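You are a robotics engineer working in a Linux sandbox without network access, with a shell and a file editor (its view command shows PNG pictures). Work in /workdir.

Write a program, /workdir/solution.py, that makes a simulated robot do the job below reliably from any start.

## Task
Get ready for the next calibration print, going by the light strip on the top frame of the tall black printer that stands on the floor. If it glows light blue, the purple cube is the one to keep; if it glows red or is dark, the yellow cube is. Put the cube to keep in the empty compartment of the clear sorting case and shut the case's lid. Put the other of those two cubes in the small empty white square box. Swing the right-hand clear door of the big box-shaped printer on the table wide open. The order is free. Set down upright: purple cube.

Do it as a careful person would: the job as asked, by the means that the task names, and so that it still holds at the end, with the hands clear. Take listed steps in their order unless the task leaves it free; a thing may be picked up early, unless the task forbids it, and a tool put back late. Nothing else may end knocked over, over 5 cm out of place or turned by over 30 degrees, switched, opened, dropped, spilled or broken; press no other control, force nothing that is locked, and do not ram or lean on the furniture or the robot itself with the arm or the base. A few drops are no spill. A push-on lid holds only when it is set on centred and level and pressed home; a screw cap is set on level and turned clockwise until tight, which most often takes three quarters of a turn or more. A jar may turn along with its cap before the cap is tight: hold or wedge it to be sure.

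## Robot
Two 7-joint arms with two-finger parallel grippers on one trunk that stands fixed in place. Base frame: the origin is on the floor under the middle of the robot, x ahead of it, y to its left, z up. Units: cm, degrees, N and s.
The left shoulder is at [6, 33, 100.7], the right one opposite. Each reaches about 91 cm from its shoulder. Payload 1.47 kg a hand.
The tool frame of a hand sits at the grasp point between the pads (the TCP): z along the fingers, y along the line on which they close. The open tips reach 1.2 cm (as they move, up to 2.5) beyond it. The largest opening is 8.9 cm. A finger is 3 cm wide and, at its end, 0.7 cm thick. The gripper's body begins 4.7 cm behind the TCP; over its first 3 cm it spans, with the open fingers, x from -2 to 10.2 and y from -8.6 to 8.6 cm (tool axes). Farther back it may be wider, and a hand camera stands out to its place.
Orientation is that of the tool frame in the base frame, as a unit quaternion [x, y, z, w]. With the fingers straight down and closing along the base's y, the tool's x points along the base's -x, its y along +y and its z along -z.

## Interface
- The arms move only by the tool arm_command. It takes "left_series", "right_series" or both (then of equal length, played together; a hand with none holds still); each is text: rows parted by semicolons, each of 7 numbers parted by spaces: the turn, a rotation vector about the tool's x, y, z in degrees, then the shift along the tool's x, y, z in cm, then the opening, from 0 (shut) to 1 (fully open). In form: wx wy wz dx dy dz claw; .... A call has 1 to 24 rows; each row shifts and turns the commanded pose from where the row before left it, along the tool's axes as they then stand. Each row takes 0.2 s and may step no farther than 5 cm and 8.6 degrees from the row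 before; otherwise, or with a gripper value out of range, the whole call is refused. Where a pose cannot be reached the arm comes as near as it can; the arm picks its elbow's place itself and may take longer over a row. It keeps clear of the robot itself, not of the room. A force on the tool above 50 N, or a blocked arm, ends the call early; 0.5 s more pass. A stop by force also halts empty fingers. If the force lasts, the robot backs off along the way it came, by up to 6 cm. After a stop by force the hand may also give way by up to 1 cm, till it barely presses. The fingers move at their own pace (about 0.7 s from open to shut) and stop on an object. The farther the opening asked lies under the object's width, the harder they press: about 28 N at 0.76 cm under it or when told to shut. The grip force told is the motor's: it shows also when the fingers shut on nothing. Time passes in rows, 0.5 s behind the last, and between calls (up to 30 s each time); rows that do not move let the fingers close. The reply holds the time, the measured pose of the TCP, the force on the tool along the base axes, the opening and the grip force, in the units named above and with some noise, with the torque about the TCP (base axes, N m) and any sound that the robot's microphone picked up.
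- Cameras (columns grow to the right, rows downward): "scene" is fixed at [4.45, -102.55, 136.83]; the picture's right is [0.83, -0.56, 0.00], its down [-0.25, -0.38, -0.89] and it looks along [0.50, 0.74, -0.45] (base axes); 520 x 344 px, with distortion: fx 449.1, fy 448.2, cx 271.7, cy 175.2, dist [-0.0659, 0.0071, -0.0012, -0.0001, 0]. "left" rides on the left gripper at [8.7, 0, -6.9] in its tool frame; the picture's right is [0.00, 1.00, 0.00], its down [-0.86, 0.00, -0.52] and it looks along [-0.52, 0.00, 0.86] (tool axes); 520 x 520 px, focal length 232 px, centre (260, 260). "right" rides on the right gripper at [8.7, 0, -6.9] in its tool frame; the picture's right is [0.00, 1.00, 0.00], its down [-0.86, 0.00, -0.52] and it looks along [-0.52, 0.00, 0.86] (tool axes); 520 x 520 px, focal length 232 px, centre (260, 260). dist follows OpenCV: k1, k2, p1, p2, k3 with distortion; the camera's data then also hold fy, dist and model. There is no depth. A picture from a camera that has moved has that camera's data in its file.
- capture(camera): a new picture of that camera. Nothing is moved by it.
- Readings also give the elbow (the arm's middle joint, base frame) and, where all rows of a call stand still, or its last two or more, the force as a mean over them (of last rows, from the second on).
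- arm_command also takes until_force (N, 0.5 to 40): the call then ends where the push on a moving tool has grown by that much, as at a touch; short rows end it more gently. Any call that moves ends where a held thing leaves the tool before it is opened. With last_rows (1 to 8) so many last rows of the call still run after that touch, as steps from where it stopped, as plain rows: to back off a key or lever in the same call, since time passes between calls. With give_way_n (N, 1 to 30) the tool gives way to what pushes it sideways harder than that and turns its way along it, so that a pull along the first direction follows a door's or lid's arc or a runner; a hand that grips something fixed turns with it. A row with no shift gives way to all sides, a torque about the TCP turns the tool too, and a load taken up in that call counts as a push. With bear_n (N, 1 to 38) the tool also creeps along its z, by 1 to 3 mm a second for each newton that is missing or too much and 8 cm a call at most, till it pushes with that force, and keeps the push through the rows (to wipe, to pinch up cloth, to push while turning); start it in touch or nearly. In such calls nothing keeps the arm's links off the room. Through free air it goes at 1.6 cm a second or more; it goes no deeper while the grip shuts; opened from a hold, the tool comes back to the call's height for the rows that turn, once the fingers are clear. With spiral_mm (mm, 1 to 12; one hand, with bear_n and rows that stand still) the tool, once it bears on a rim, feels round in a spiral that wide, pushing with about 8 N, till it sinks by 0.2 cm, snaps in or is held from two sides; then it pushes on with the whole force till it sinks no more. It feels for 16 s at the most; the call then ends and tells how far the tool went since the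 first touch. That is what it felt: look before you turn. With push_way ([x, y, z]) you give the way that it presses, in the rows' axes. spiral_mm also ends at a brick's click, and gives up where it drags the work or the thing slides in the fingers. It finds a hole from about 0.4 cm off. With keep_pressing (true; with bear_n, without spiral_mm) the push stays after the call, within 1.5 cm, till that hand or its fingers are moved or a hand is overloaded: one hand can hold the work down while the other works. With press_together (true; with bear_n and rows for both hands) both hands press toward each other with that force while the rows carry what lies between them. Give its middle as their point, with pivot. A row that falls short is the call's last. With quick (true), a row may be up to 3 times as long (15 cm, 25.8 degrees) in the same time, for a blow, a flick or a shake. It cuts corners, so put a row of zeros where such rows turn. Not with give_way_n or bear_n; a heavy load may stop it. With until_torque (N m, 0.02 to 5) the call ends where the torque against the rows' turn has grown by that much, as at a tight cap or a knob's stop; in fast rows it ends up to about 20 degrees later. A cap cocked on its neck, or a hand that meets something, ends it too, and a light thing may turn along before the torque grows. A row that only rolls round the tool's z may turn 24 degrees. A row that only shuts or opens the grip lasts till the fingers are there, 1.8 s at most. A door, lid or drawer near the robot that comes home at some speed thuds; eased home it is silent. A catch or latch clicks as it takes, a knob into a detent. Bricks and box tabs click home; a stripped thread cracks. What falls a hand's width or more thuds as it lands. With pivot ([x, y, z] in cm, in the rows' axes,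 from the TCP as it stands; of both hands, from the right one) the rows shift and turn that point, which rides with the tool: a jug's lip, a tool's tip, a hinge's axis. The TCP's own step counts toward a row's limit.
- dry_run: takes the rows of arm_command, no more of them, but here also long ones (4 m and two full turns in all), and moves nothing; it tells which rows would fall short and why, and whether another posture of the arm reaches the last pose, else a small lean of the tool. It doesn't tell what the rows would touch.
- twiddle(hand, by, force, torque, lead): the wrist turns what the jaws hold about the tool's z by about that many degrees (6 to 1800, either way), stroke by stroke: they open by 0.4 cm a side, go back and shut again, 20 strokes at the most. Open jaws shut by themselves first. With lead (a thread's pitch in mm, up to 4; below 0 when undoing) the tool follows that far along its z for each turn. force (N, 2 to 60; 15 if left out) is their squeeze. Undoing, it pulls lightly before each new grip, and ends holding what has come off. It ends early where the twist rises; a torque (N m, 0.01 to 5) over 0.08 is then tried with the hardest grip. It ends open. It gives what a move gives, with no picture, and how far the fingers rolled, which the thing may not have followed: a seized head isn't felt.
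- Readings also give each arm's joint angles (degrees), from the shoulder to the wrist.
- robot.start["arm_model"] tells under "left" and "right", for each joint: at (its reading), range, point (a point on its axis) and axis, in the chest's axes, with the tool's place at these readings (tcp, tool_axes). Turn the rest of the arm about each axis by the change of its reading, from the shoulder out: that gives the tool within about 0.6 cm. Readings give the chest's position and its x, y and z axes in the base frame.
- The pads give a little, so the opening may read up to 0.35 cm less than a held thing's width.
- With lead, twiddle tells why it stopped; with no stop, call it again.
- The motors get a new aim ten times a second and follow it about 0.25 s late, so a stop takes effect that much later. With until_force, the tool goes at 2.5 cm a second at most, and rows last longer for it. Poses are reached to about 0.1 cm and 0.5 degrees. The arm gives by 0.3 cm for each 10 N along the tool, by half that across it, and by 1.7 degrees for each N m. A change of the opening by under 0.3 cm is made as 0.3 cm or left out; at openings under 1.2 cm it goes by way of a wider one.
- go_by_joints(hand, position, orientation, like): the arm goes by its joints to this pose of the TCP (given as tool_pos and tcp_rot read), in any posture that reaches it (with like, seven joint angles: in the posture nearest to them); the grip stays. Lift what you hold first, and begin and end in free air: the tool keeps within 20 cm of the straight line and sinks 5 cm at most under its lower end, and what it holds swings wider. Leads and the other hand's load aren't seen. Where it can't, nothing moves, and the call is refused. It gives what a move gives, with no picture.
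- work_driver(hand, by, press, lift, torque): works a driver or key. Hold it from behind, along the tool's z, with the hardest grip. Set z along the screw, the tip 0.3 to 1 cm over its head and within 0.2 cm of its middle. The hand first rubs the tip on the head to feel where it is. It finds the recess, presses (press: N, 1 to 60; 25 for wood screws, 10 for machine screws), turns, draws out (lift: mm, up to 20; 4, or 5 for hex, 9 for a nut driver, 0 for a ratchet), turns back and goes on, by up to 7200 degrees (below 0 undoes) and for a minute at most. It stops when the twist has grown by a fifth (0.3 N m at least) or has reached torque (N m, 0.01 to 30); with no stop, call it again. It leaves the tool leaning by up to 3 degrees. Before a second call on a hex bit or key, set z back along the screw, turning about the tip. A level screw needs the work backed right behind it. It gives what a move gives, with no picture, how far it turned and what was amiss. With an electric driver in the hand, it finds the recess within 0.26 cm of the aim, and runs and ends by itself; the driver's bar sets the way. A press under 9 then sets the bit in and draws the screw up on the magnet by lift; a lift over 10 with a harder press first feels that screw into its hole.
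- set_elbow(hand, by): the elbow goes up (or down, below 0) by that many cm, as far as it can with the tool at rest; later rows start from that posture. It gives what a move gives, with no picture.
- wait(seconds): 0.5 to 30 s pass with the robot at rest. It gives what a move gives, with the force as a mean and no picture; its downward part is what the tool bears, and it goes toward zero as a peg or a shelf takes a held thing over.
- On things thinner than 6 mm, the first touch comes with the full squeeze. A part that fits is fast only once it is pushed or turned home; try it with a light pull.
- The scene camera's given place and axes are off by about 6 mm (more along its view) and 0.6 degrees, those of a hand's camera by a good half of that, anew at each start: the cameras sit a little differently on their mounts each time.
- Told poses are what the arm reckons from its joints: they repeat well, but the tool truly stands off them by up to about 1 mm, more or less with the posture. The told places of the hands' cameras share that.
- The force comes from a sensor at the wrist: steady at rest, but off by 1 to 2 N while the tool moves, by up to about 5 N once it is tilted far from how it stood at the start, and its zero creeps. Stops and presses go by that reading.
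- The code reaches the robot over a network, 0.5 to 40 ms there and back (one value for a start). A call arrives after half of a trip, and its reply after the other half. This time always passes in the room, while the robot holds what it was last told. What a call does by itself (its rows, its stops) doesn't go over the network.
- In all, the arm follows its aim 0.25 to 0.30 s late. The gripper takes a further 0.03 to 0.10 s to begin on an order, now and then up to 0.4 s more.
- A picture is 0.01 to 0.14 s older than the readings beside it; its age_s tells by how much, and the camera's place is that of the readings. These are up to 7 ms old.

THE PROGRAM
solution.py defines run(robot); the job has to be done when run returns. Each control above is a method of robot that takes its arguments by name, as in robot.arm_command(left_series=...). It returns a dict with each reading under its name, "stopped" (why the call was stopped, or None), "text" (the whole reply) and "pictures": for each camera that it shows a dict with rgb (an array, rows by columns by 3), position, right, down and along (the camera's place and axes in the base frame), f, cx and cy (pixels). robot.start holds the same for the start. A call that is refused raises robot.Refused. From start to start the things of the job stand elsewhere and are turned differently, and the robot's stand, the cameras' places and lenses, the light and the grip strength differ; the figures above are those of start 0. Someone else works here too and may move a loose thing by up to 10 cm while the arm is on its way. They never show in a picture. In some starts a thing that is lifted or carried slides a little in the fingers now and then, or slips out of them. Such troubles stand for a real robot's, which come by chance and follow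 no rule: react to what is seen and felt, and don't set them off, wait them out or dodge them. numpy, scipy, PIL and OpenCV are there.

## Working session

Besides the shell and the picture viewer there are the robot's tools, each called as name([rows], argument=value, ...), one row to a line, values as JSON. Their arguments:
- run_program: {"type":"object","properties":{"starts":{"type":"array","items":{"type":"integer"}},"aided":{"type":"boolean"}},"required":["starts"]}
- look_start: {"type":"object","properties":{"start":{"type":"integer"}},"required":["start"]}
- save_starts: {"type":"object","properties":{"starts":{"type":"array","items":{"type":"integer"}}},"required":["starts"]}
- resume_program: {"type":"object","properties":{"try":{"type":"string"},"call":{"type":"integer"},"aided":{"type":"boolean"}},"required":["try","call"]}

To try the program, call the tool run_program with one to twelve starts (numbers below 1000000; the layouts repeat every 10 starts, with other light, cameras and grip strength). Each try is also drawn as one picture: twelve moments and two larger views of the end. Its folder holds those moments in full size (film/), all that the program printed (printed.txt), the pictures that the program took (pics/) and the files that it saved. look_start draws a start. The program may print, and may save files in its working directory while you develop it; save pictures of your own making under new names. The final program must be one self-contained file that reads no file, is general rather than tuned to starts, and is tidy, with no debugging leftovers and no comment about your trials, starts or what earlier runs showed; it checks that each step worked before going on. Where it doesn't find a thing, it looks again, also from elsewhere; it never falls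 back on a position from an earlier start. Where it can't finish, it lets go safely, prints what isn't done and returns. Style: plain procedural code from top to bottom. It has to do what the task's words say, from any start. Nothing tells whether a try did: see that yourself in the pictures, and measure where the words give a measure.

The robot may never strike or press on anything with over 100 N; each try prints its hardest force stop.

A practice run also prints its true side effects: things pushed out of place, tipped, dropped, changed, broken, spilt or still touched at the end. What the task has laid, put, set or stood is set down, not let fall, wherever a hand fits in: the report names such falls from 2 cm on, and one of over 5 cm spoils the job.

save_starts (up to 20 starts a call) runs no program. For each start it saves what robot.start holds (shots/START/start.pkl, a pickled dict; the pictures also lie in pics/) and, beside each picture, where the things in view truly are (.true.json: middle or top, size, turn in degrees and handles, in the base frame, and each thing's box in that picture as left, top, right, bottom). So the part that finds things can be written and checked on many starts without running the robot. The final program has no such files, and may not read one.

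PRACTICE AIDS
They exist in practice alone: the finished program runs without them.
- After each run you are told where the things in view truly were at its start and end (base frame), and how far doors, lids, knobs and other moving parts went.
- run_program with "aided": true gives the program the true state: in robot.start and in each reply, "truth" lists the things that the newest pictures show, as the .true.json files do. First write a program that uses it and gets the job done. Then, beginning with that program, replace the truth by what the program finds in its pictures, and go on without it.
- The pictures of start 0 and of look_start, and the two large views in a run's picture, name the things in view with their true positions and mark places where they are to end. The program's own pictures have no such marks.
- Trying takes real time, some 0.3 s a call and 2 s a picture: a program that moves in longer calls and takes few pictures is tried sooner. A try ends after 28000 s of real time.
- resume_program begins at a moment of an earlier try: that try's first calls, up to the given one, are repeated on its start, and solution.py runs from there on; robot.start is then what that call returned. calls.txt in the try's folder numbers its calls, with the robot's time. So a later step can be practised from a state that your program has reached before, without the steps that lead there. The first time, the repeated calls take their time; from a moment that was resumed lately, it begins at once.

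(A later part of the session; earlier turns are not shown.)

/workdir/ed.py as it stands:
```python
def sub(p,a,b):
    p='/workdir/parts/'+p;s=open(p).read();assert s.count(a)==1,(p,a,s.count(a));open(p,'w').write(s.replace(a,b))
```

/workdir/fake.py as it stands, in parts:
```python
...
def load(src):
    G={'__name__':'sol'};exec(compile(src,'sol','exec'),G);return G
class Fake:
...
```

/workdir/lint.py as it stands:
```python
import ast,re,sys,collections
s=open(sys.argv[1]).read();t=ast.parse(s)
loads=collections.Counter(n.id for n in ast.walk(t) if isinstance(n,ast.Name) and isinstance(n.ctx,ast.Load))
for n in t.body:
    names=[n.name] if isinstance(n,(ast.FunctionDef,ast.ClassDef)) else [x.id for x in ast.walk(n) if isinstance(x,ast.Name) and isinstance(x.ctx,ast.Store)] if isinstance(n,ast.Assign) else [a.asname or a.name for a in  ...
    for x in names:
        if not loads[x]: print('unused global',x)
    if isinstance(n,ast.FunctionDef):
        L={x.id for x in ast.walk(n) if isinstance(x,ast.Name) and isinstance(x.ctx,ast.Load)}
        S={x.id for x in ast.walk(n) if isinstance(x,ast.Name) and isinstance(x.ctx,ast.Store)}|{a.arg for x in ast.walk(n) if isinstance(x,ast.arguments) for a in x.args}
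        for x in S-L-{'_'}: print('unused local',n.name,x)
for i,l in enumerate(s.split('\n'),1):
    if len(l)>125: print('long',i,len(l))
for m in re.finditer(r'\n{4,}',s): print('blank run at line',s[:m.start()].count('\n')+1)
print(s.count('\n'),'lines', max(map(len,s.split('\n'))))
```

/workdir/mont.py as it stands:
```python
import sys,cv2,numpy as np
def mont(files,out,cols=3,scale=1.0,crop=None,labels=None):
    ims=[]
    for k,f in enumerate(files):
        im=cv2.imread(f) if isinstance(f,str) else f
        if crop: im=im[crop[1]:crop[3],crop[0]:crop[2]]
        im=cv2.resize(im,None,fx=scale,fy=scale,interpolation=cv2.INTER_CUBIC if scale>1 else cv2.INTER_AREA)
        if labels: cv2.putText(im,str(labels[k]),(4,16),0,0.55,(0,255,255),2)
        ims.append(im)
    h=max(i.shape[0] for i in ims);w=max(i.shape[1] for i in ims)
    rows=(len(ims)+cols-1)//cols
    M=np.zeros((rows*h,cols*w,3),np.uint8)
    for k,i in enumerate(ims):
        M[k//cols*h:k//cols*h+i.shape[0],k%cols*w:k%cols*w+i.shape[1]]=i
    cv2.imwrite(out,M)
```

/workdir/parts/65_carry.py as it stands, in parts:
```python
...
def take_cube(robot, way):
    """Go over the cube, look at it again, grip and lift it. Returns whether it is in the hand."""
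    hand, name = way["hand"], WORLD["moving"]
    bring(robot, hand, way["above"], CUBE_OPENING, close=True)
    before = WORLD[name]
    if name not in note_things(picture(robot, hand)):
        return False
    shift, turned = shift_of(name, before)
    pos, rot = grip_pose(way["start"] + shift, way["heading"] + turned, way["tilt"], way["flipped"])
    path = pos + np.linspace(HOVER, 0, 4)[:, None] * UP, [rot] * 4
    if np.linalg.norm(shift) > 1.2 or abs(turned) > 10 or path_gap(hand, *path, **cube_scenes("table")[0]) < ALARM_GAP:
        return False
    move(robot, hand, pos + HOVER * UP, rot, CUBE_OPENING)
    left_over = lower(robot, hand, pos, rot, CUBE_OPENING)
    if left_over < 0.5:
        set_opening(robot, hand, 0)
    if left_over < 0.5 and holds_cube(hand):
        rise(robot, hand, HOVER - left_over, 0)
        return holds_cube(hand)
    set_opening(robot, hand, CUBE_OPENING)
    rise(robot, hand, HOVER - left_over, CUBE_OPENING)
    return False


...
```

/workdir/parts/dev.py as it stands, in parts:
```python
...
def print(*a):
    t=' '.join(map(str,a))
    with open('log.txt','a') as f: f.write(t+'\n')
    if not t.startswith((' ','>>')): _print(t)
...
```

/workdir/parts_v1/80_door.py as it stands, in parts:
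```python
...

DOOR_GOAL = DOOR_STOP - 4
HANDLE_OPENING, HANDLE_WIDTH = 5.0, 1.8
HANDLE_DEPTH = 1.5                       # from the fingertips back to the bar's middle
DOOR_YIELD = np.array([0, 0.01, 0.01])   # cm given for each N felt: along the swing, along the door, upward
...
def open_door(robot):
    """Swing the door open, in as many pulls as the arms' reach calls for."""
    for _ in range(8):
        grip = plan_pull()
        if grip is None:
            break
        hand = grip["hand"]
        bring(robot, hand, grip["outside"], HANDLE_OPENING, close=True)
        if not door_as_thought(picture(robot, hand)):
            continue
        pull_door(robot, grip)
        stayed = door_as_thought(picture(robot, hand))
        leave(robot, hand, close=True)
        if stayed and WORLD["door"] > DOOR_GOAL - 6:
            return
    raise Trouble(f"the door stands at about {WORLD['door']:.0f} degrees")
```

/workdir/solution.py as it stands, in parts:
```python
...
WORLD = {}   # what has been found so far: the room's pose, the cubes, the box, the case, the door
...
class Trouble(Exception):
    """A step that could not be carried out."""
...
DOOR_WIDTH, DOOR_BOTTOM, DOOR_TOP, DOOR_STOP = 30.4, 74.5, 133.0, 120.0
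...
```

View /workdir/v/a208.png

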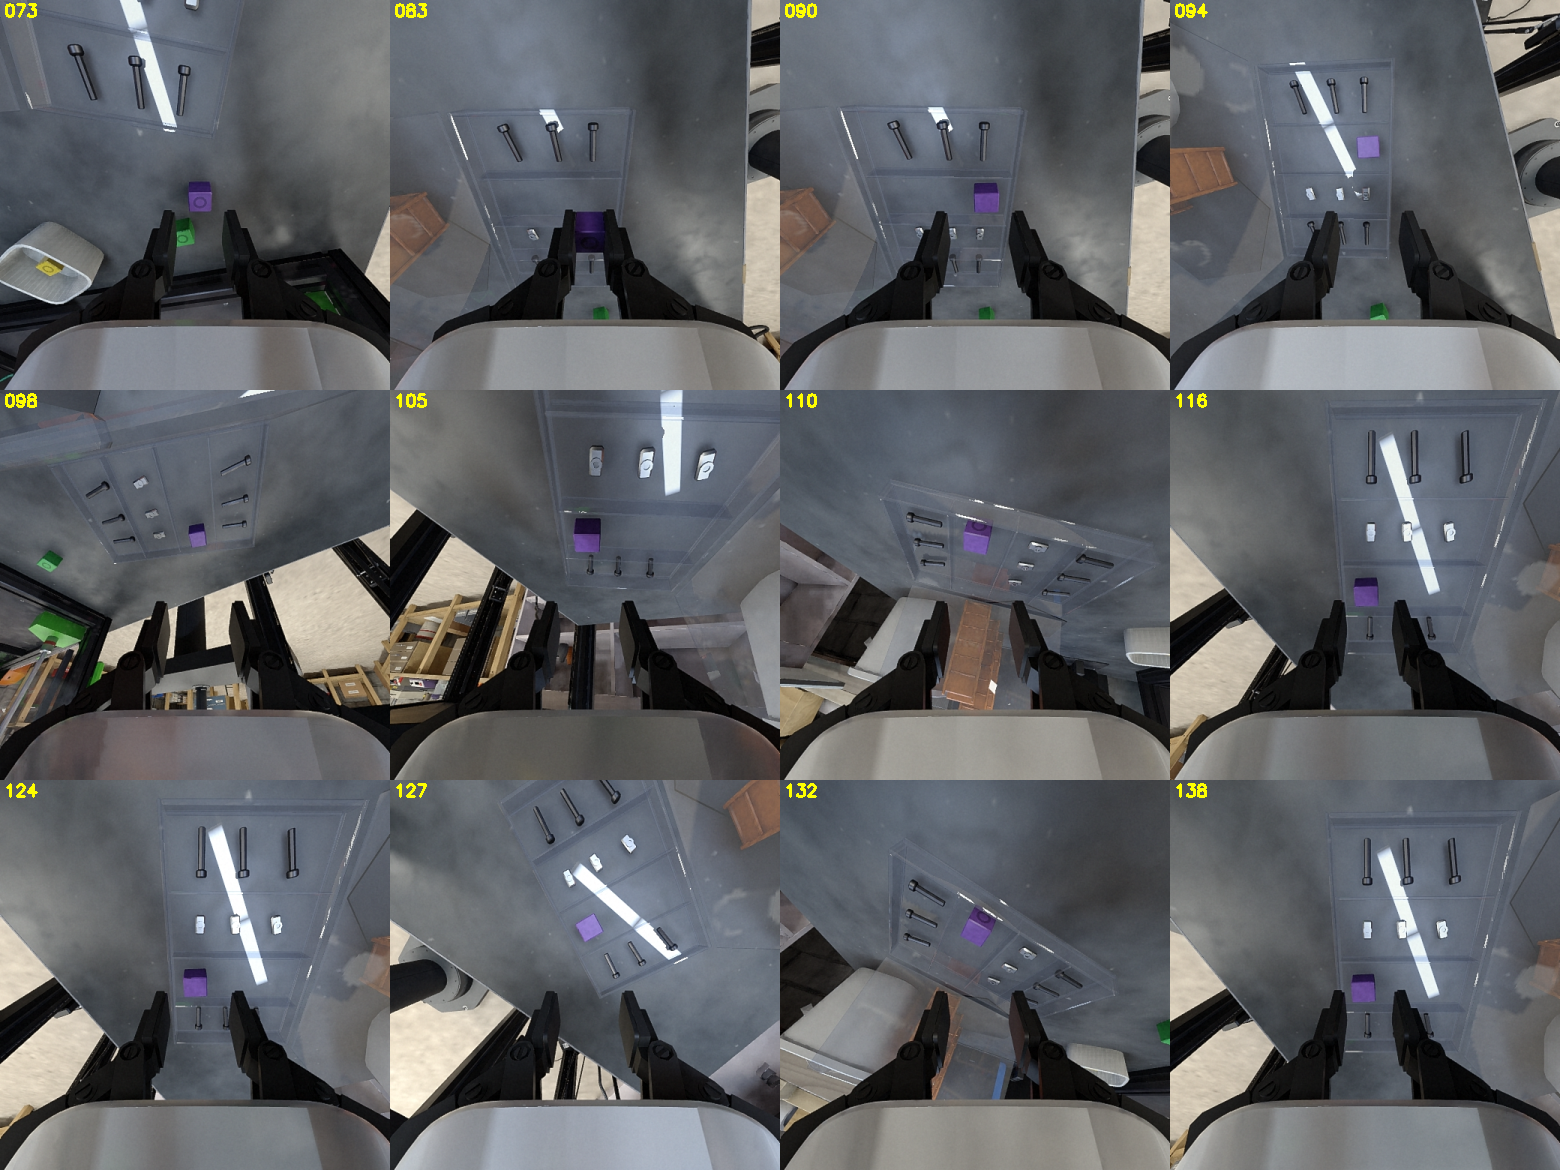

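View /workdir/v/b208.png

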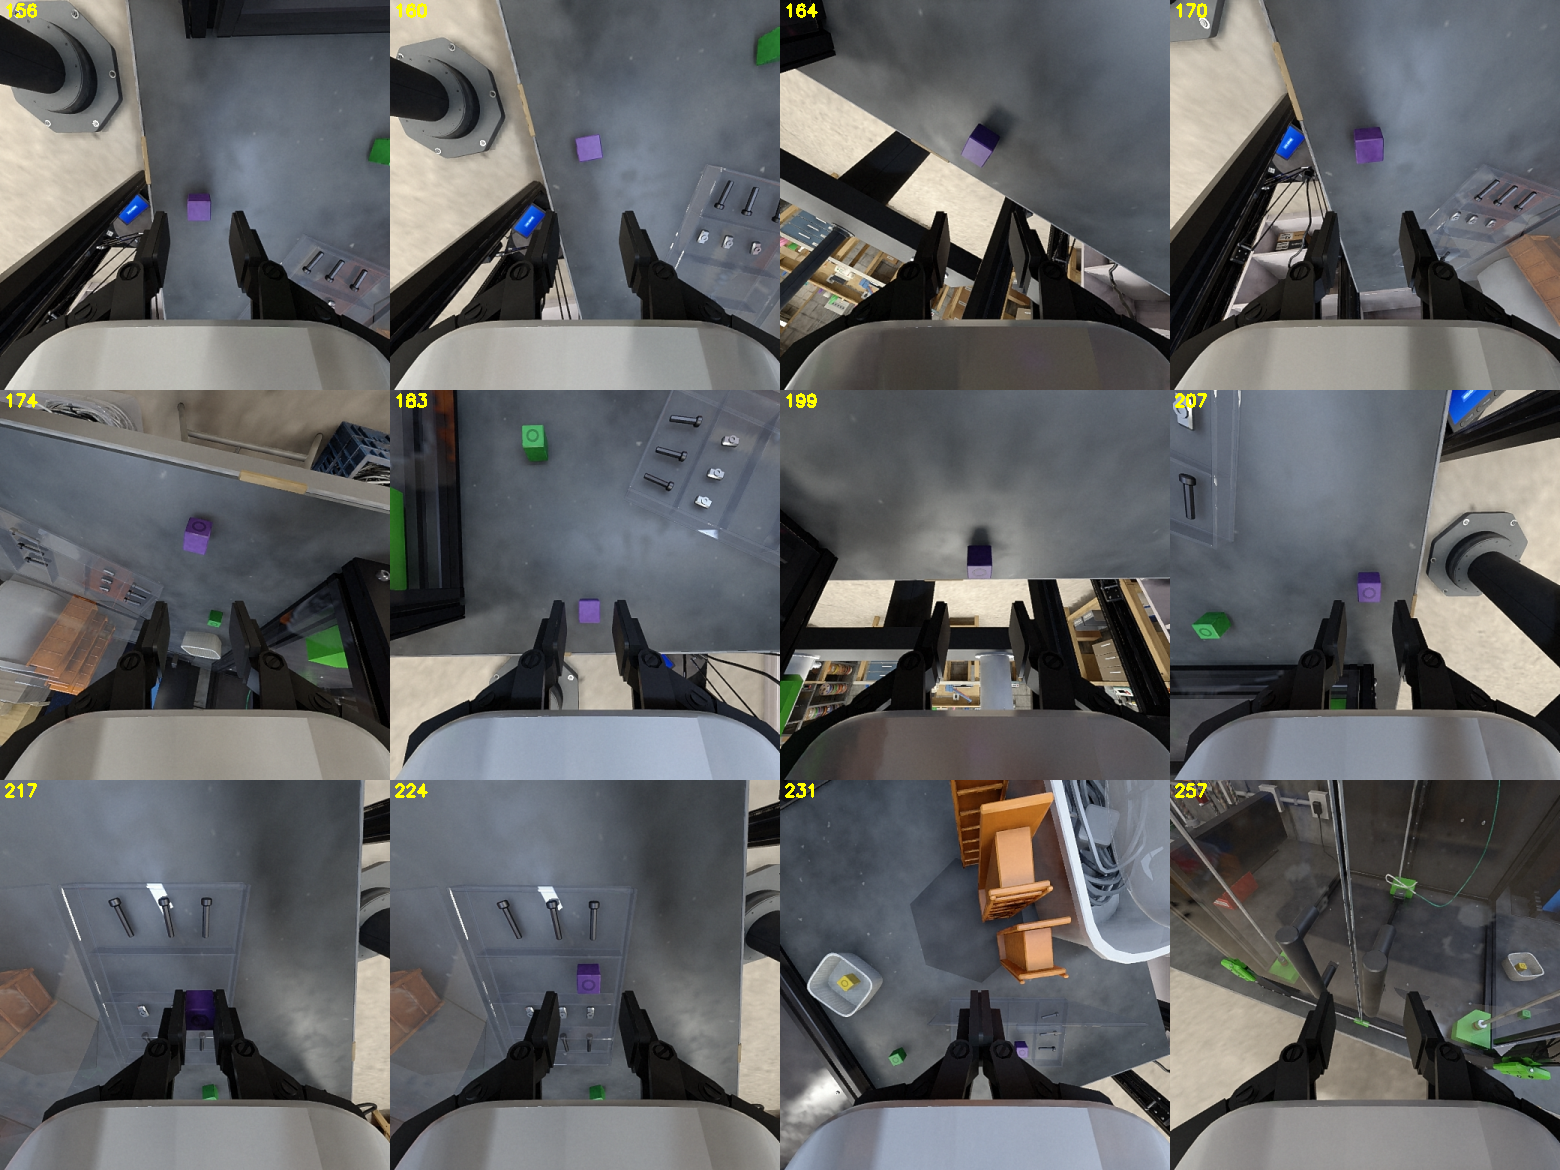

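View /workdir/v/a209.png

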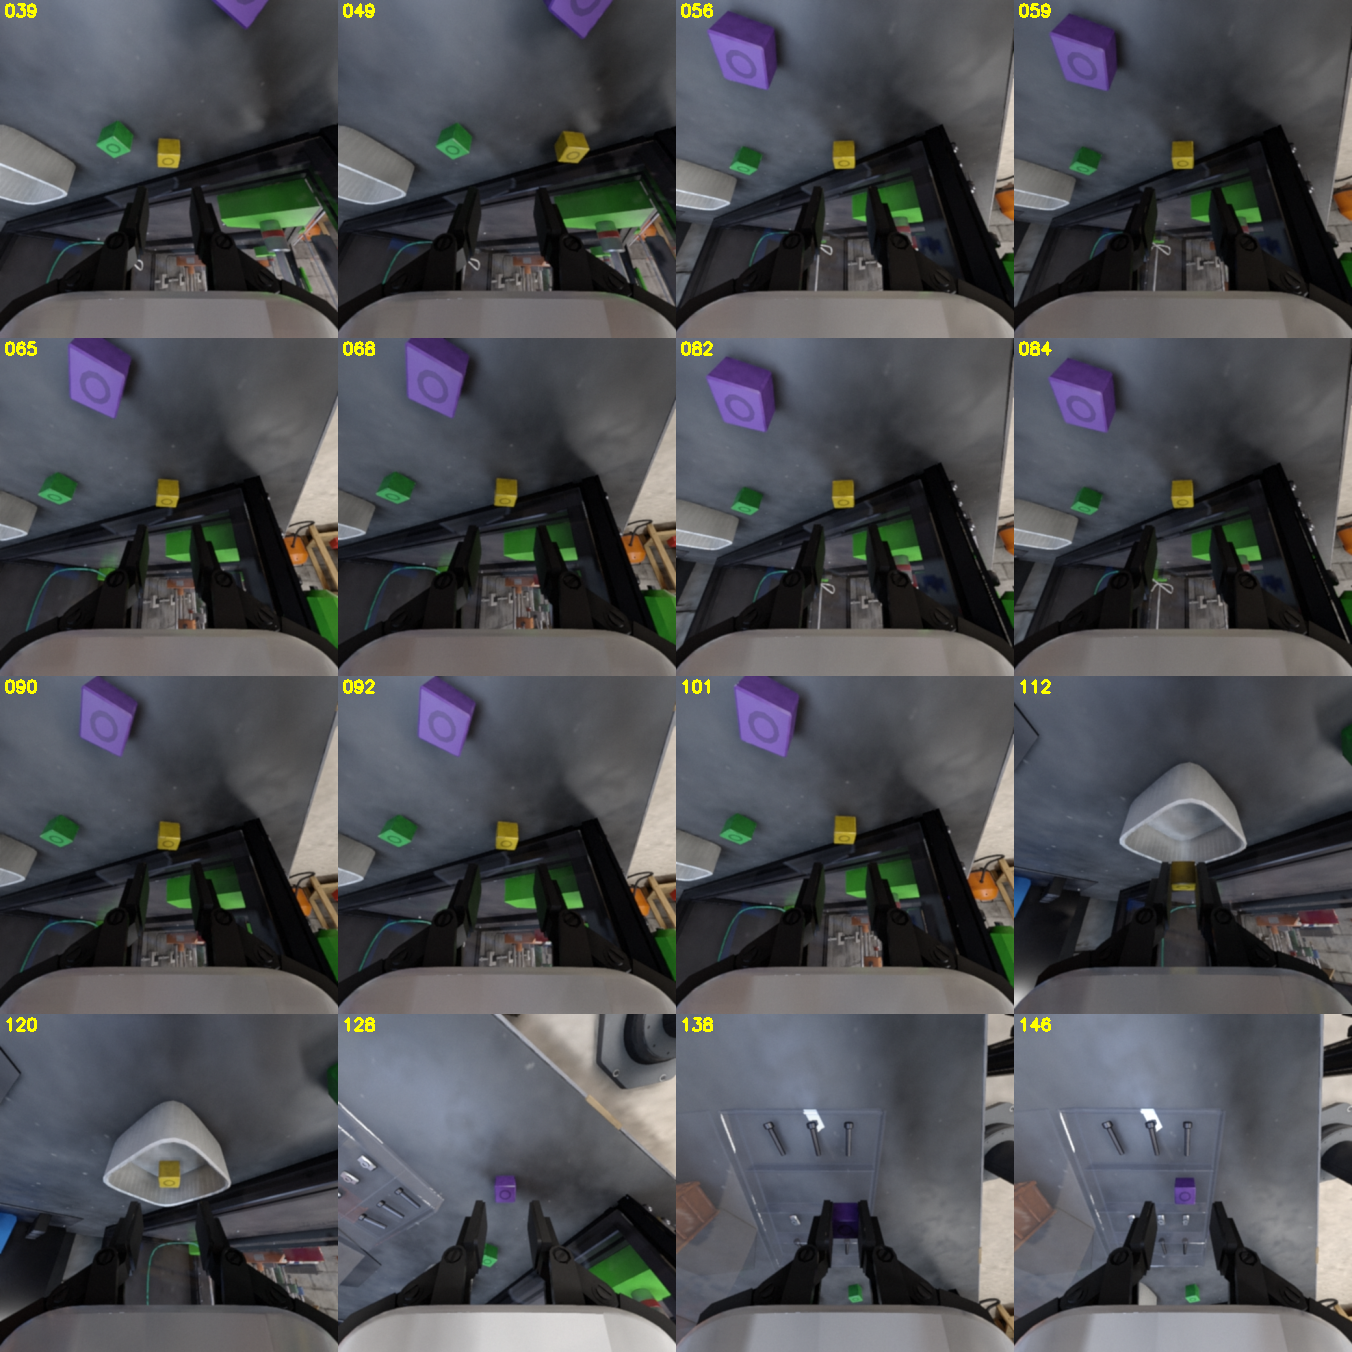

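```bash
cd /workdir && sed -n 62,102p runs/027_start208/calls.txt | tr '\n' ';'; echo; echo; sed -n 30,100p runs/027_start209/calls.txt | tr '\n' ';'
```

```text
62 112.5 s arm_command;63 115.6 s arm_command;64 117.8 s arm_command;65 117.8 s capture;66 119.4 s arm_command;67 121.7 s arm_command;68 122.8 s arm_command;69 124.2 s arm_command;70 125.1 s arm_command;71 125.1 s capture;72 129.6 s arm_command;73 130.8 s go_by_joints;74 130.8 s capture;75 132.5 s go_by_joints;76 134.0 s go_by_joints;77 135.4 s go_by_joints;78 135.4 s capture;79 139.4 s arm_command;80 140.9 s go_by_joints;81 141.7 s go_by_joints;82 142.8 s go_by_joints;83 144.0 s go_by_joints;84 144.0 s capture;85 145.7 s go_by_joints;86 146.9 s go_by_joints;87 148.0 s go_by_joints;88 148.0 s capture;89 151.1 s arm_command;90 152.5 s go_by_joints;91 153.8 s go_by_joints;92 157.9 s arm_command;93 158.0 s capture;94 159.4 s arm_command;95 161.9 s arm_command;96 164.0 s arm_command;97 164.7 s arm_command;98 166.4 s arm_command;99 167.3 s arm_command;100 167.3 s capture;101 171.3 s arm_command;102 172.4 s go_by_joints;

30 50.5 s arm_command;31 50.5 s capture;32 51.6 s arm_command;33 54.1 s arm_command;34 57.7 s arm_command;35 58.8 s arm_command;36 59.9 s arm_command;37 62.0 s arm_command;38 63.0 s arm_command;39 63.0 s capture;40 66.3 s arm_command;41 70.5 s arm_command;42 71.4 s go_by_joints;43 75.3 s arm_command;44 75.4 s capture;45 77.1 s arm_command;46 77.1 s capture;47 80.7 s arm_command;48 84.9 s arm_command;49 86.1 s go_by_joints;50 89.8 s arm_command;51 89.8 s capture;52 91.5 s arm_command;53 91.5 s capture;54 95.0 s arm_command;55 99.2 s arm_command;56 100.3 s go_by_joints;57 101.4 s go_by_joints;58 102.5 s go_by_joints;59 103.6 s go_by_joints;60 104.7 s go_by_joints;61 105.7 s go_by_joints;62 106.8 s go_by_joints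;63 110.9 s arm_command;64 110.9 s capture;65 112.3 s arm_command;66 112.3 s capture;67 115.9 s arm_command;68 119.5 s arm_command;69 120.6 s go_by_joints;70 123.9 s arm_command;71 123.9 s capture;72 125.4 s arm_command;73 125.4 s capture;74 129.3 s arm_command;75 133.5 s arm_command;76 134.6 s go_by_joints;77 135.6 s go_by_joints;78 136.6 s go_by_joints;79 140.5 s arm_command;80 140.5 s capture;81 141.7 s arm_command;82 144.0 s arm_command;83 147.8 s arm_command;84 148.9 s arm_command;85 151.0 s arm_command;86 154.2 s arm_command;87 156.3 s arm_command;88 157.7 s arm_command;89 157.7 s capture;90 158.7 s arm_command;91 160.8 s arm_command;92 164.9 s arm_command;93 166.1 s arm_command;94 168.1 s arm_command;95 169.0 s arm_command;96 169.0 s capture;97 172.2 s arm_command;98 176.4 s arm_command;99 177.6 s go_by_joints;100 178.6 s go_by_joints;
```

```bash
cd /workdir && cat runs/027_start209/pics/056_right.json; echo; sed -n 1,60p xlib.py; echo ------; sed -n 1,50p fake.py; echo -----; cat mk.sh; ls parts
```

```text
{"position": [55.06, -32.1, 81.49], "right": [-0.7779, 0.6284, -0.0029], "down": [0.3021, 0.3779, 0.8752], "along": [0.551, 0.68, -0.4838], "f": 232.1, "cx": 260.0, "cy": 260.0, "age_s": 0.04}
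import numpy as np, time
from scipy.spatial.transform import Rotation as Rot
np.set_printoptions(precision=2,suppress=True,linewidth=160)
AX=np.array([[0,0,1],[0,1,0]]*3+[[0,0,1]],float)
PT=np.array([[0,0,0],[0,0,0],[0,0,29.3],[5.25,0,29.3],[-2.5,0,63.55],[-2.5,0,63.55],[-10.1,0,73.25]])
LO=np.array([-175,-116,-175,-3,-175,-95,-175.]);HI=np.array([175,118,175,181,175,178,175.])
def fk(q,side,jac=False):
    sg=np.array([-1,1,-1,1,-1,1,-1] if side=='left' else [1]*7)
    R=np.eye(3);t=np.array([6,33. if side=='left' else -33.,100.7]);A=[];P=[]
    for a,p,d,s in zip(AX,PT,np.radians(q),sg):
        A.append(R@a*s);P.append(R@p+t)
        r=Rot.from_rotvec(a*d*s).as_matrix();t=t+R@(p-r@p);R=R@r
    p=R@[-10.1,0,88.23]+t;Rt=R@np.diag([-1,-1,1.])
    if jac:
        A=np.array(A);return p,Rt,np.vstack([np.cross(A,p-np.array(P)).T,A.T*20])
    return p,Rt
def ik(p,R,q,side):
    q=np.array(q,float)
    for i in range(200):
        a,b,J=fk(q,side,True);e=np.r_[p-a,20*Rot.from_matrix(R@b.T).as_rotvec()]
        if np.linalg.norm(e)<1e-2:break
        d=np.degrees(J.T@np.linalg.solve(J@J.T+4*np.eye(6),e));q=np.clip(q+d*min(1,8/abs(d).max()),LO,HI)
    return q,np.linalg.norm(e)
S={}
def note(r,tag=''):
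    S.update({k:v for k,v in r.items() if k!='pictures'})
    return r
def show(h,tag=''):
    print(tag,h,'t',S['time'],'p',S[h+'_tool_pos'],'q',S[h+'_joint angles'],'F',S[h+'_contact_force'],'o',S[h+'_opening'],'stop',S['stopped'])
def goq(robot,h,q,step=30):
    q0=np.array(S[h+'_joint angles']);q=np.array(q,float);n=int(np.ceil(abs(q-q0).max()/step))
    for k in range(1,n+1):
        w=q0+(q-q0)*k/n;p,R=fk(w,h)
        try: r=note(robot.go_by_joints(hand=h,position=p.tolist(),orientation=Rot.from_matrix(R).as_quat().tolist(),like=w.tolist()))
        except robot.Refused as e: print('refused',w,e);continue
        show(h,'goq err %.2f'%abs(w-S[h+'_joint angles']).max())
def pose(h): return np.array(S[h+'_tool_pos']),Rot.from_quat(S[h+'_tcp_rot']).as_matrix()
def line(robot,h,p,R=None,claw=1,step=3,**kw):
    p0,R0=pose(h);R=R0 if R is None else R
    w=Rot.from_matrix(R0.T@R).as_rotvec(degrees=True);d=np.array(p)-p0
    n=max(1,int(np.ceil(max(np.linalg.norm(d)/step,np.linalg.norm(w)/7))))
    rows=[]
    for k in range(n):
        Rk=R0@Rot.from_rotvec(w*k/n,degrees=True).as_matrix()
        rows.append(' '.join('%.4f'%v for v in [*w/n,*Rk.T@d/n,claw]))
    for k in range(0,n,24):
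        r=note(robot.arm_command(**{h+'_series':';'.join(rows[k:k+24])},**kw))
        if r['stopped']:break
    show(h,'line err %.2f'%np.linalg.norm(p-pose(h)[0]));return r
CAM=np.array([8.7,0,-6.9]);CA=np.array([-0.516,0,0.857]);CD=np.array([-0.857,0,-0.516]);CR=np.array([0,1.,0])
def campose(eye,at,down):
    a=np.array(at,float)-eye;a/=np.linalg.norm(a);r=np.cross(down,a);r/=np.linalg.norm(r);d=np.cross(a,r)
    R=Rot.from_matrix(np.c_[r,d,a]@np.c_[CR,CD,CA].T).as_matrix()
    return np.array(eye)-R@CAM,R
def tool(yaw,tilt=0):
    return Rot.from_euler('z',yaw,degrees=True).as_matrix()@Rot.from_euler('y',180-tilt,degrees=True).as_matrix()
------
"""kinematic stand-in for the robot, for trying planners offline"""
import pickle,json,glob,numpy as np
from scipy.spatial.transform import Rotation
def load(src):
    G={'__name__':'sol'};exec(compile(src,'sol','exec'),G);return G
class Fake:
    class Refused(Exception):pass
    def __init__(s,G,i):
        s.G=G;s.start=pickle.load(open(f'/workdir/shots/{i}/start.pkl','rb'))
        T=[]
        for f in glob.glob(f'/workdir/shots/{i}/pics/*scene.true.json'):T+=json.load(open(f))['things']
        s.start['truth']=T;s.S=dict(s.start);s.S['text']='';G['NOW'].update(s.start)
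    def put(s,h,q):
        p,R=s.G['tool_pose'](h,q)
        s.S.update({h+'_joint angles':list(q),h+'_tool_pos':list(map(float,p[0].round(2))),h+'_tcp_rot':Rotation.from_matrix(R[0]).as_quat().tolist(),'stopped':None,'time':s.S['time']+1})
        return dict(s.S)
    def go_by_joints(s,hand,position,orientation,like): return s.put(hand,np.array(like))
    def arm_command(s,**a):
        h='left' if 'left_series' in a else 'right';q=np.array(s.S[h+'_joint angles'])
        p,R=s.G['tool_pose'](h,q);p,R=p[0],R[0]
        for row in a[h+'_series'].split(';'):
            v=np.array(row.split(),float);p=p+R@v[3:6];R=R@Rotation.from_rotvec(v[:3],degrees=True).as_matrix()
            q,m=s.G['follow'](h,q,p[None],R[None]);q=q[0]
        s.S[h+'_opening']=v[6]*8.9
        return s.put(h,q)
    def capture(s,camera): return {'pictures':{camera:s.start['pictures'][camera]}}
    def wait(s,**a): return dict(s.S)
if __name__=='__main__':
    import sys
    for i in sys.argv[1:]:
        G=load(open('/workdir/solution.py').read());G['run'](Fake(G,int(i)))
-----
cat parts/[1-9]*.py parts/dev.py "$@" > solution.py
10_head.py
20_arm.py
30_room.py
40_move.py
50_see.py
52_aim.py
54_room.py
56_find.py
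57_things.py
60_cubes.py
65_carry.py
70_lid.py
80_door.py
90_run.py
dev.py
```

```bash
cd /workdir && python - <<'E'
from mont import mont
import glob
rows=[];labs=[]
for k in (202,203,205):
    f=sorted(x for x in glob.glob(f'runs/027_start{k}/pics/*.png') if '/000_' not in x)
    f=f+[f[-1]]*(16-len(f))
    rows+=f; labs+=[f"{k}:{x.split('/')[-1][:5]}" for x in f]
mont(rows,'v/c.png',cols=8,scale=0.42,labels=labs)
E
```

```text
(no output)
```

View /workdir/v/c.png

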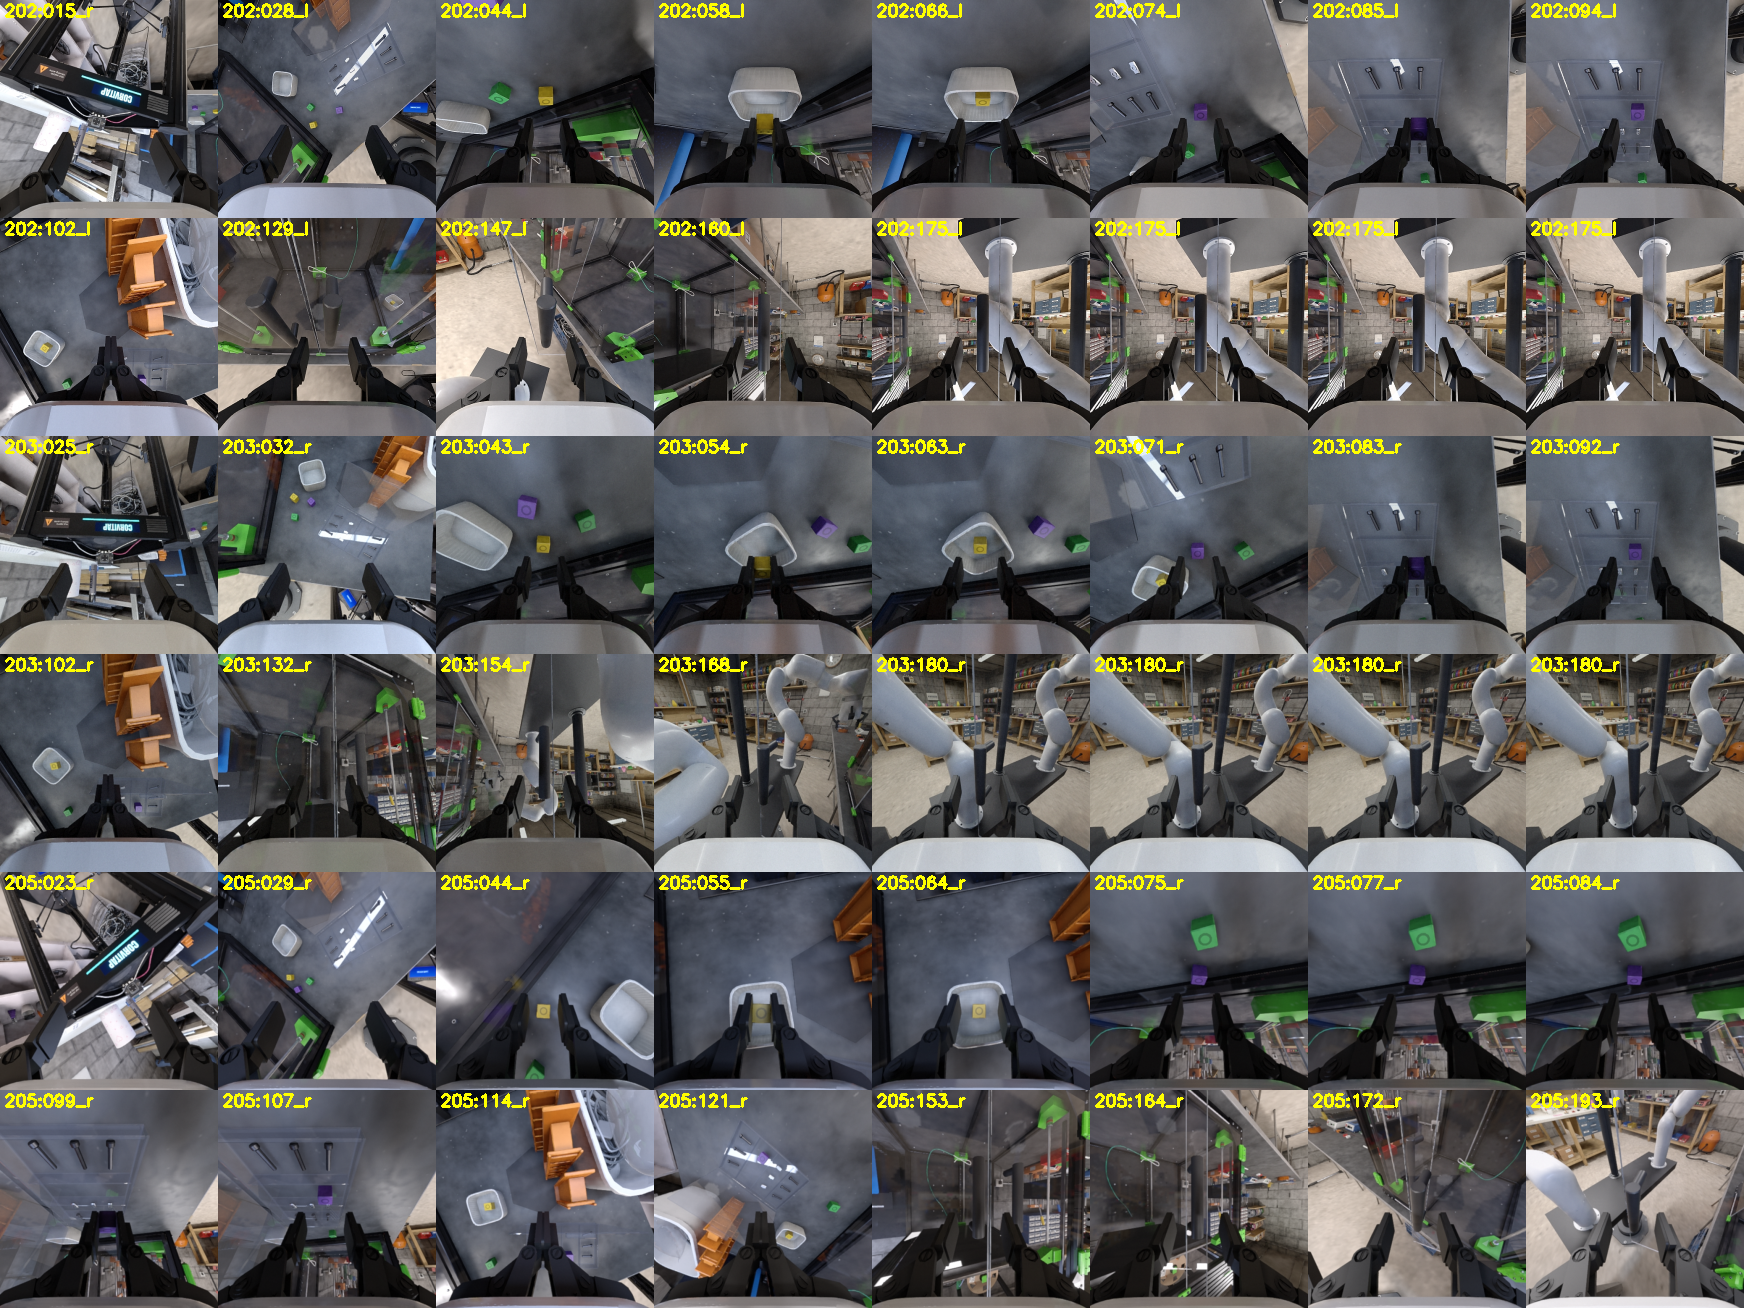

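```bash
cd /workdir && cat > t60.py <<'E'
import json,glob,cv2,sys,numpy as np
from scipy.spatial.transform import Rotation
from fake import load
np.set_printoptions(precision=2,suppress=True,linewidth=160)
G=load(open('solution.py').read())
run=sys.argv[1]; hand='right'
def shot(f):
    d=json.load(open(f[:-4]+'.json')); d['rgb']=cv2.imread(f)[...,::-1].copy(); return d
def setpose(d,h,op,force=0):
    A=np.array([d['right'],d['down'],d['along']]); R=Rotation.from_matrix(A.T@G['CAMERA_AXES']).as_matrix()
    p=np.array(d['position'])-R@G['CAMERA_PLACE']
    G['NOW'].update({h+'_tool_pos':p,h+'_tcp_rot':Rotation.from_matrix(R).as_quat(),h+'_opening':op,h+'_gripper_force':force})
G['NOW']['chest position']=[0,0,100.69]
G['WORLD'].update(door=0.0,lid=100.0)
views=[]
for c in('scene','left','right'):
    d=shot(f'{run}/pics/000_{c}.png')
    if c!='scene': setpose(d,c,8.89)
    views.append(G['as_view'](d,c))
print(G['locate_room'](views),G['WORLD']['room'])
G['WORLD']['hinge']=G['in_room'](G['DOOR_HINGE'])
ops={'022':8.89,'030':8.89,'039':3.4,'049':4.4,'056':3.4,'059':4.4,'065':3.4,'068':4.4,'082':3.4,'084':4.4,'090':3.4,'092':4.4,'101':3.4}
for n,op in ops.items():
    d=shot(f'{run}/pics/{n}_right.png'); setpose(d,hand,op)
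    v=G['as_view'](d,hand)
    if n=='022': continue
    G['WORLD']['moving']='yellow'
    s=G['note_things'](v,n=='030')
    W=G['WORLD']
    print(n,sorted(s),'yellow',np.array(W['yellow']),'purple',np.array(W['purple']),'green',np.array(W['green']),'tcp',G['hand_pose'](hand)[0], 'z',G['hand_pose'](hand)[1][:,2])
import pickle; pickle.dump(G['WORLD'],open('w209.pkl','wb'))
E
python t60.py runs/027_start209
```

```text
5.974389348501834 (np.float64(0.054451302874113594), np.float64(-0.017017168769536184), np.float64(0.07457177503865894))
030 ['box', 'case', 'green', 'purple', 'yellow'] yellow [ 68.85 -24.16  50.72] purple [ 61.16 -32.08  35.56] green [ 72.01 -27.95  92.78] tcp [ 59.94 -39.14  94.39] z [ 0.53 -0.   -0.85]
039 ['box', 'green', 'yellow'] yellow [ 68.76 -24.35 -38.69] purple [ 61.16 -32.08  35.56] green [ 71.84 -28.1   -0.16] tcp [ 68.42 -24.71  79.76] z [ 0.21  0.37 -0.91]
049 ['box', 'green', 'yellow'] yellow [ 63.06 -22.47  50.9 ] purple [ 61.16 -32.08  35.56] green [ 71.84 -28.08   0.07] tcp [ 68.28 -24.94  79.79] z [ 0.21  0.37 -0.91]
056 ['box', 'green', 'purple', 'yellow'] yellow [ 62.96 -22.44  61.88] purple [ 61.06 -32.1   32.74] green [ 71.82 -28.08  -0.69] tcp [ 61.96 -23.57  79.79] z [ 0.32  0.39 -0.87]
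059 ['box', 'green', 'purple', 'yellow'] yellow [ 62.91 -22.48 -28.57] purple [ 61.03 -32.1   32.1 ] green [ 71.78 -28.07  89.19] tcp [ 61.95 -23.68  79.79] z [ 0.32  0.39 -0.87]
065 ['box', 'green', 'purple', 'yellow'] yellow [ 62.99 -22.52 -40.81] purple [ 61.06 -32.15  32.48] green [ 71.81 -28.1    0.13] tcp [ 62.03 -23.83  79.82] z [ 0.24  0.44 -0.87]
068 ['box', 'green', 'purple', 'yellow'] yellow [ 62.98 -22.51  50.3 ] purple [ 61.06 -32.15  32.48] green [ 71.76 -28.09   0.5 ] tcp [ 62.03 -23.83  79.83] z [ 0.24  0.44 -0.86]
082 ['box', 'green', 'purple', 'yellow'] yellow [ 63.11 -22.33 -28.78] purple [ 61.18 -32.07  32.75] green [ 72.1  -27.98  88.76] tcp [ 61.89 -23.58  79.82] z [ 0.32  0.38 -0.87]
084 ['box', 'green', 'purple', 'yellow'] yellow [ 63.07 -22.33 -28.05] purple [ 61.14 -32.08  32.99] green [ 72.05 -27.98  -2.2 ] tcp [ 61.9  -23.71  79.86] z [ 0.32  0.38 -0.87]
090 ['box', 'green', 'purple', 'yellow'] yellow [ 63.09 -22.4   48.54] purple [ 61.14 -32.11  32.96] green [ 72.   -28.02  -0.29] tcp [ 62.34 -23.63  79.71] z [ 0.2   0.37 -0.91]
092 ['box', 'green', 'purple', 'yellow'] yellow [ 63.08 -22.41  48.36] purple [ 61.14 -32.11  33.02] green [ 71.99 -28.02  89.26] tcp [ 62.33 -23.64  79.73] z [ 0.2   0.37 -0.91]
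101 ['box', 'green', 'purple', 'yellow'] yellow [ 63.04 -22.39  47.61] purple [ 61.11 -32.07  32.7 ] green [ 71.96 -27.97  -0.96] tcp [ 62.13 -23.73  79.97] z [ 0.26  0.43 -0.86]
```

```bash
cd /workdir && cat > t61.py <<'E'
import json,glob,cv2,sys,numpy as np
from scipy.spatial.transform import Rotation
from fake import load
from multiprocessing import Pool
np.set_printoptions(precision=2,suppress=True,linewidth=160)
TR={200:((63.4,-29.2,-94),(67,-32.4,-3)),201:((76.2,-31.6,-34),(67.7,-25.4,6)),202:((58.6,52.7,7),(53.6,62.7,-168)),203:((68,-37.9,52),(68.9,-31.7,-30)),
204:((63.3,-27.1,-122),(68.2,-19.7,-150)),205:((79.2,-22.2,-26),(84.6,-23.8,124)),206:((61.3,-27.2,-112),(80.1,-27.2,-18)),207:((71.5,-27,-154),(66.4,-25.5,-76)),
208:((69.2,-26.9,76),(64.4,-26.2,58)),209:((61.2,-32.1,33),(68.9,-24.2,-33))}
def one(k):
    G=load(open('solution.py').read()); run=f'runs/027_start{k}'; out=[]
    def shot(f):
        d=json.load(open(f[:-4]+'.json')); d['rgb']=cv2.imread(f)[...,::-1].copy(); return d
    def setpose(d,h,op,force=0):
        A=np.array([d['right'],d['down'],d['along']]); R=Rotation.from_matrix(A.T@G['CAMERA_AXES']).as_matrix()
        p=np.array(d['position'])-R@G['CAMERA_PLACE']
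        G['NOW'].update({h+'_tool_pos':p,h+'_tcp_rot':Rotation.from_matrix(R).as_quat(),h+'_opening':op,h+'_gripper_force':force})
    G['NOW']['chest position']=[0,0,100.69]; W=G['WORLD']; W.update(door=0.0,lid=100.0,moving='yellow')
    views=[]
    for c in('scene','left','right'):
        d=shot(f'{run}/pics/000_{c}.png')
        if c!='scene': setpose(d,c,8.89)
        views.append(G['as_view'](d,c))
    G['locate_room'](views); W['hinge']=G['in_room'](G['DOOR_HINGE'])
    fs=sorted(x for x in glob.glob(f'{run}/pics/*.png') if '/000_' not in x)
    for n,f in enumerate(fs[:16]):
        h='left' if 'left' in f else 'right'; d=shot(f); setpose(d,h,8.89 if n<2 else 3.4)
        v=G['as_view'](d,h)
        if n==0: continue
        for name,t in zip(('purple','yellow'),TR[k]):
            W.pop(name,None); p=G['find_cube'](v,name)
            if p and np.hypot(p[0]-t[0],p[1]-t[1])<1:
                pos=G['hand_pose'](h)[0]; near=np.hypot(pos[0]-t[0],pos[1]-t[1])<3 and pos[2]<82
                out.append(f"{name[0]}{'NEAR' if near else 'far' if n==1 else 'mid'} {G['wrap'](p[2]-t[2],90):+.0f}")
    return f"{k}: "+'; '.join(out)
if __name__=='__main__':
    with Pool(4) as P: print('\n'.join(P.map(one,TR)))
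E
python t61.py
```

```text
200: pfar +3; yfar +1; pmid -1; yNEAR +1; pNEAR -0
201: pfar +3; yfar +8; pmid -1; yNEAR -0; pNEAR -1
202: pfar -1; yfar -4; yNEAR +3; pNEAR -0
203: pfar +2; yfar +5; pmid +1; yNEAR +1; pmid -1; pmid -1; pNEAR +0
204: pfar -2; yfar -1; pmid +0; yNEAR -3; pNEAR +0
205: pfar +11; yfar -7; yNEAR -1; pNEAR -5; pNEAR -5; pNEAR -6
206: pfar +0; yfar +1; yNEAR +3; pNEAR +1
207: pfar +1; yfar +4; pmid +0; yNEAR +0; pNEAR -0
208: pfar +1; yfar -2; pmid -0; yNEAR -1; pNEAR +0
209: pfar +3; yfar -6; yNEAR -6; pmid -0; pmid -1; pmid -1; pmid -1; pmid -0; pmid -0; pmid -0; pmid +0; pmid -0; pNEAR -0
```

```bash
cd /workdir && python - <<'E'
from ed import sub
sub('65_carry.py','abs(turned) > 10 or path_gap','abs(turned) > 20 or path_gap')
sub('80_door.py','''        if stayed and WORLD["door"] > DOOR_GOAL - 6:
            return
    raise Trouble(f"the door stands at about {WORLD['door']:.0f} degrees")''','''        if stayed and WORLD["door"] > DOOR_GOAL - 3:
            return
    if WORLD["door"] < DOOR_WIDE:
        raise Trouble(f"the door stands at about {WORLD['door']:.0f} degrees")''')
sub('80_door.py','DOOR_GOAL = DOOR_STOP - 4\n','DOOR_GOAL = DOOR_STOP - 4\nDOOR_WIDE = DOOR_STOP - 10               # still counts as wide open if no arm can take it farther\n')
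E
cat parts/[1-9]*.py > cand.py; python lint.py cand.py; diff cand.py solution.py
cat > t62.py <<'E'
import numpy as np,time
from fake import load,Fake
from multiprocessing import Pool
def one(i):
    G=load(open('cand.py').read()); r=Fake(G,i); G['WORLD'].update(door=0.0,lid=0.0)
    G['find_room'](r); G['fold_arms'](r); out=[]
    for a in (110.5,112.5):
        G['WORLD']['door']=a; g=G['plan_pull']()
        if g is None: out.append(None); continue
        try: G['plan_path'](g['hand'],g['outside']); ok='path'
        except Exception as e: ok=str(e)
        out.append((g['hand'],round(float(g['end']),1),round(float(g['score']),1),ok))
    return i,out
if __name__=='__main__':
    with Pool(4) as P:
        for x in P.map(one,range(10)): print(x)
E
python t62.py
```

```text
unused local rim_evidence _away
unused global run
1839 lines 125
1493c1493
<     if np.linalg.norm(shift) > 1.2 or abs(turned) > 20 or path_gap(hand, *path, **cube_scenes("table")[0]) < ALARM_GAP:
---
>     if np.linalg.norm(shift) > 1.2 or abs(turned) > 10 or path_gap(hand, *path, **cube_scenes("table")[0]) < ALARM_GAP:
1674d1673
< DOOR_WIDE = DOOR_STOP - 10               # still counts as wide open if no arm can take it farther
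1776c1775
<         if stayed and WORLD["door"] > DOOR_GOAL - 3:
---
>         if stayed and WORLD["door"] > DOOR_GOAL - 6:
1778,1779c1777
<     if WORLD["door"] < DOOR_WIDE:
<         raise Trouble(f"the door stands at about {WORLD['door']:.0f} degrees")
---
>     raise Trouble(f"the door stands at about {WORLD['door']:.0f} degrees")
(0, [('right', 116.0, 3.6, 'path'), ('right', 116.0, 3.5, 'path')])
(1, [('right', 116.0, 3.7, 'path'), ('right', 116.0, 3.6, 'path')])
(2, [('left', 116.0, 3.5, 'path'), ('left', 116.0, 3.5, 'path')])
(3, [('right', 116.0, 3.2, 'path'), ('right', 116.0, 3.2, 'path')])
(4, [('right', 116.0, 3.8, 'path'), ('right', 116.0, 3.6, 'path')])
(5, [('right', 116.0, 3.4, 'path'), ('right', 116.0, 3.5, 'path')])
(6, [('right', 116.0, 3.7, 'path'), ('right', 116.0, 3.6, 'path')])
(7, [('right', 116.0, 3.7, 'path'), ('right', 116.0, 3.5, 'path')])
(8, [('right', 116.0, 3.5, 'path'), ('right', 116.0, 3.6, 'path')])
(9, [('right', 116.0, 3.6, 'path'), ('right', 116.0, 3.5, 'path')])
```

```bash
cd /workdir && cp cand.py solution.py && cp cand.py final_v2.py && python -c "import ast;ast.parse(open('solution.py').read())"
```

```text
(no output)
```

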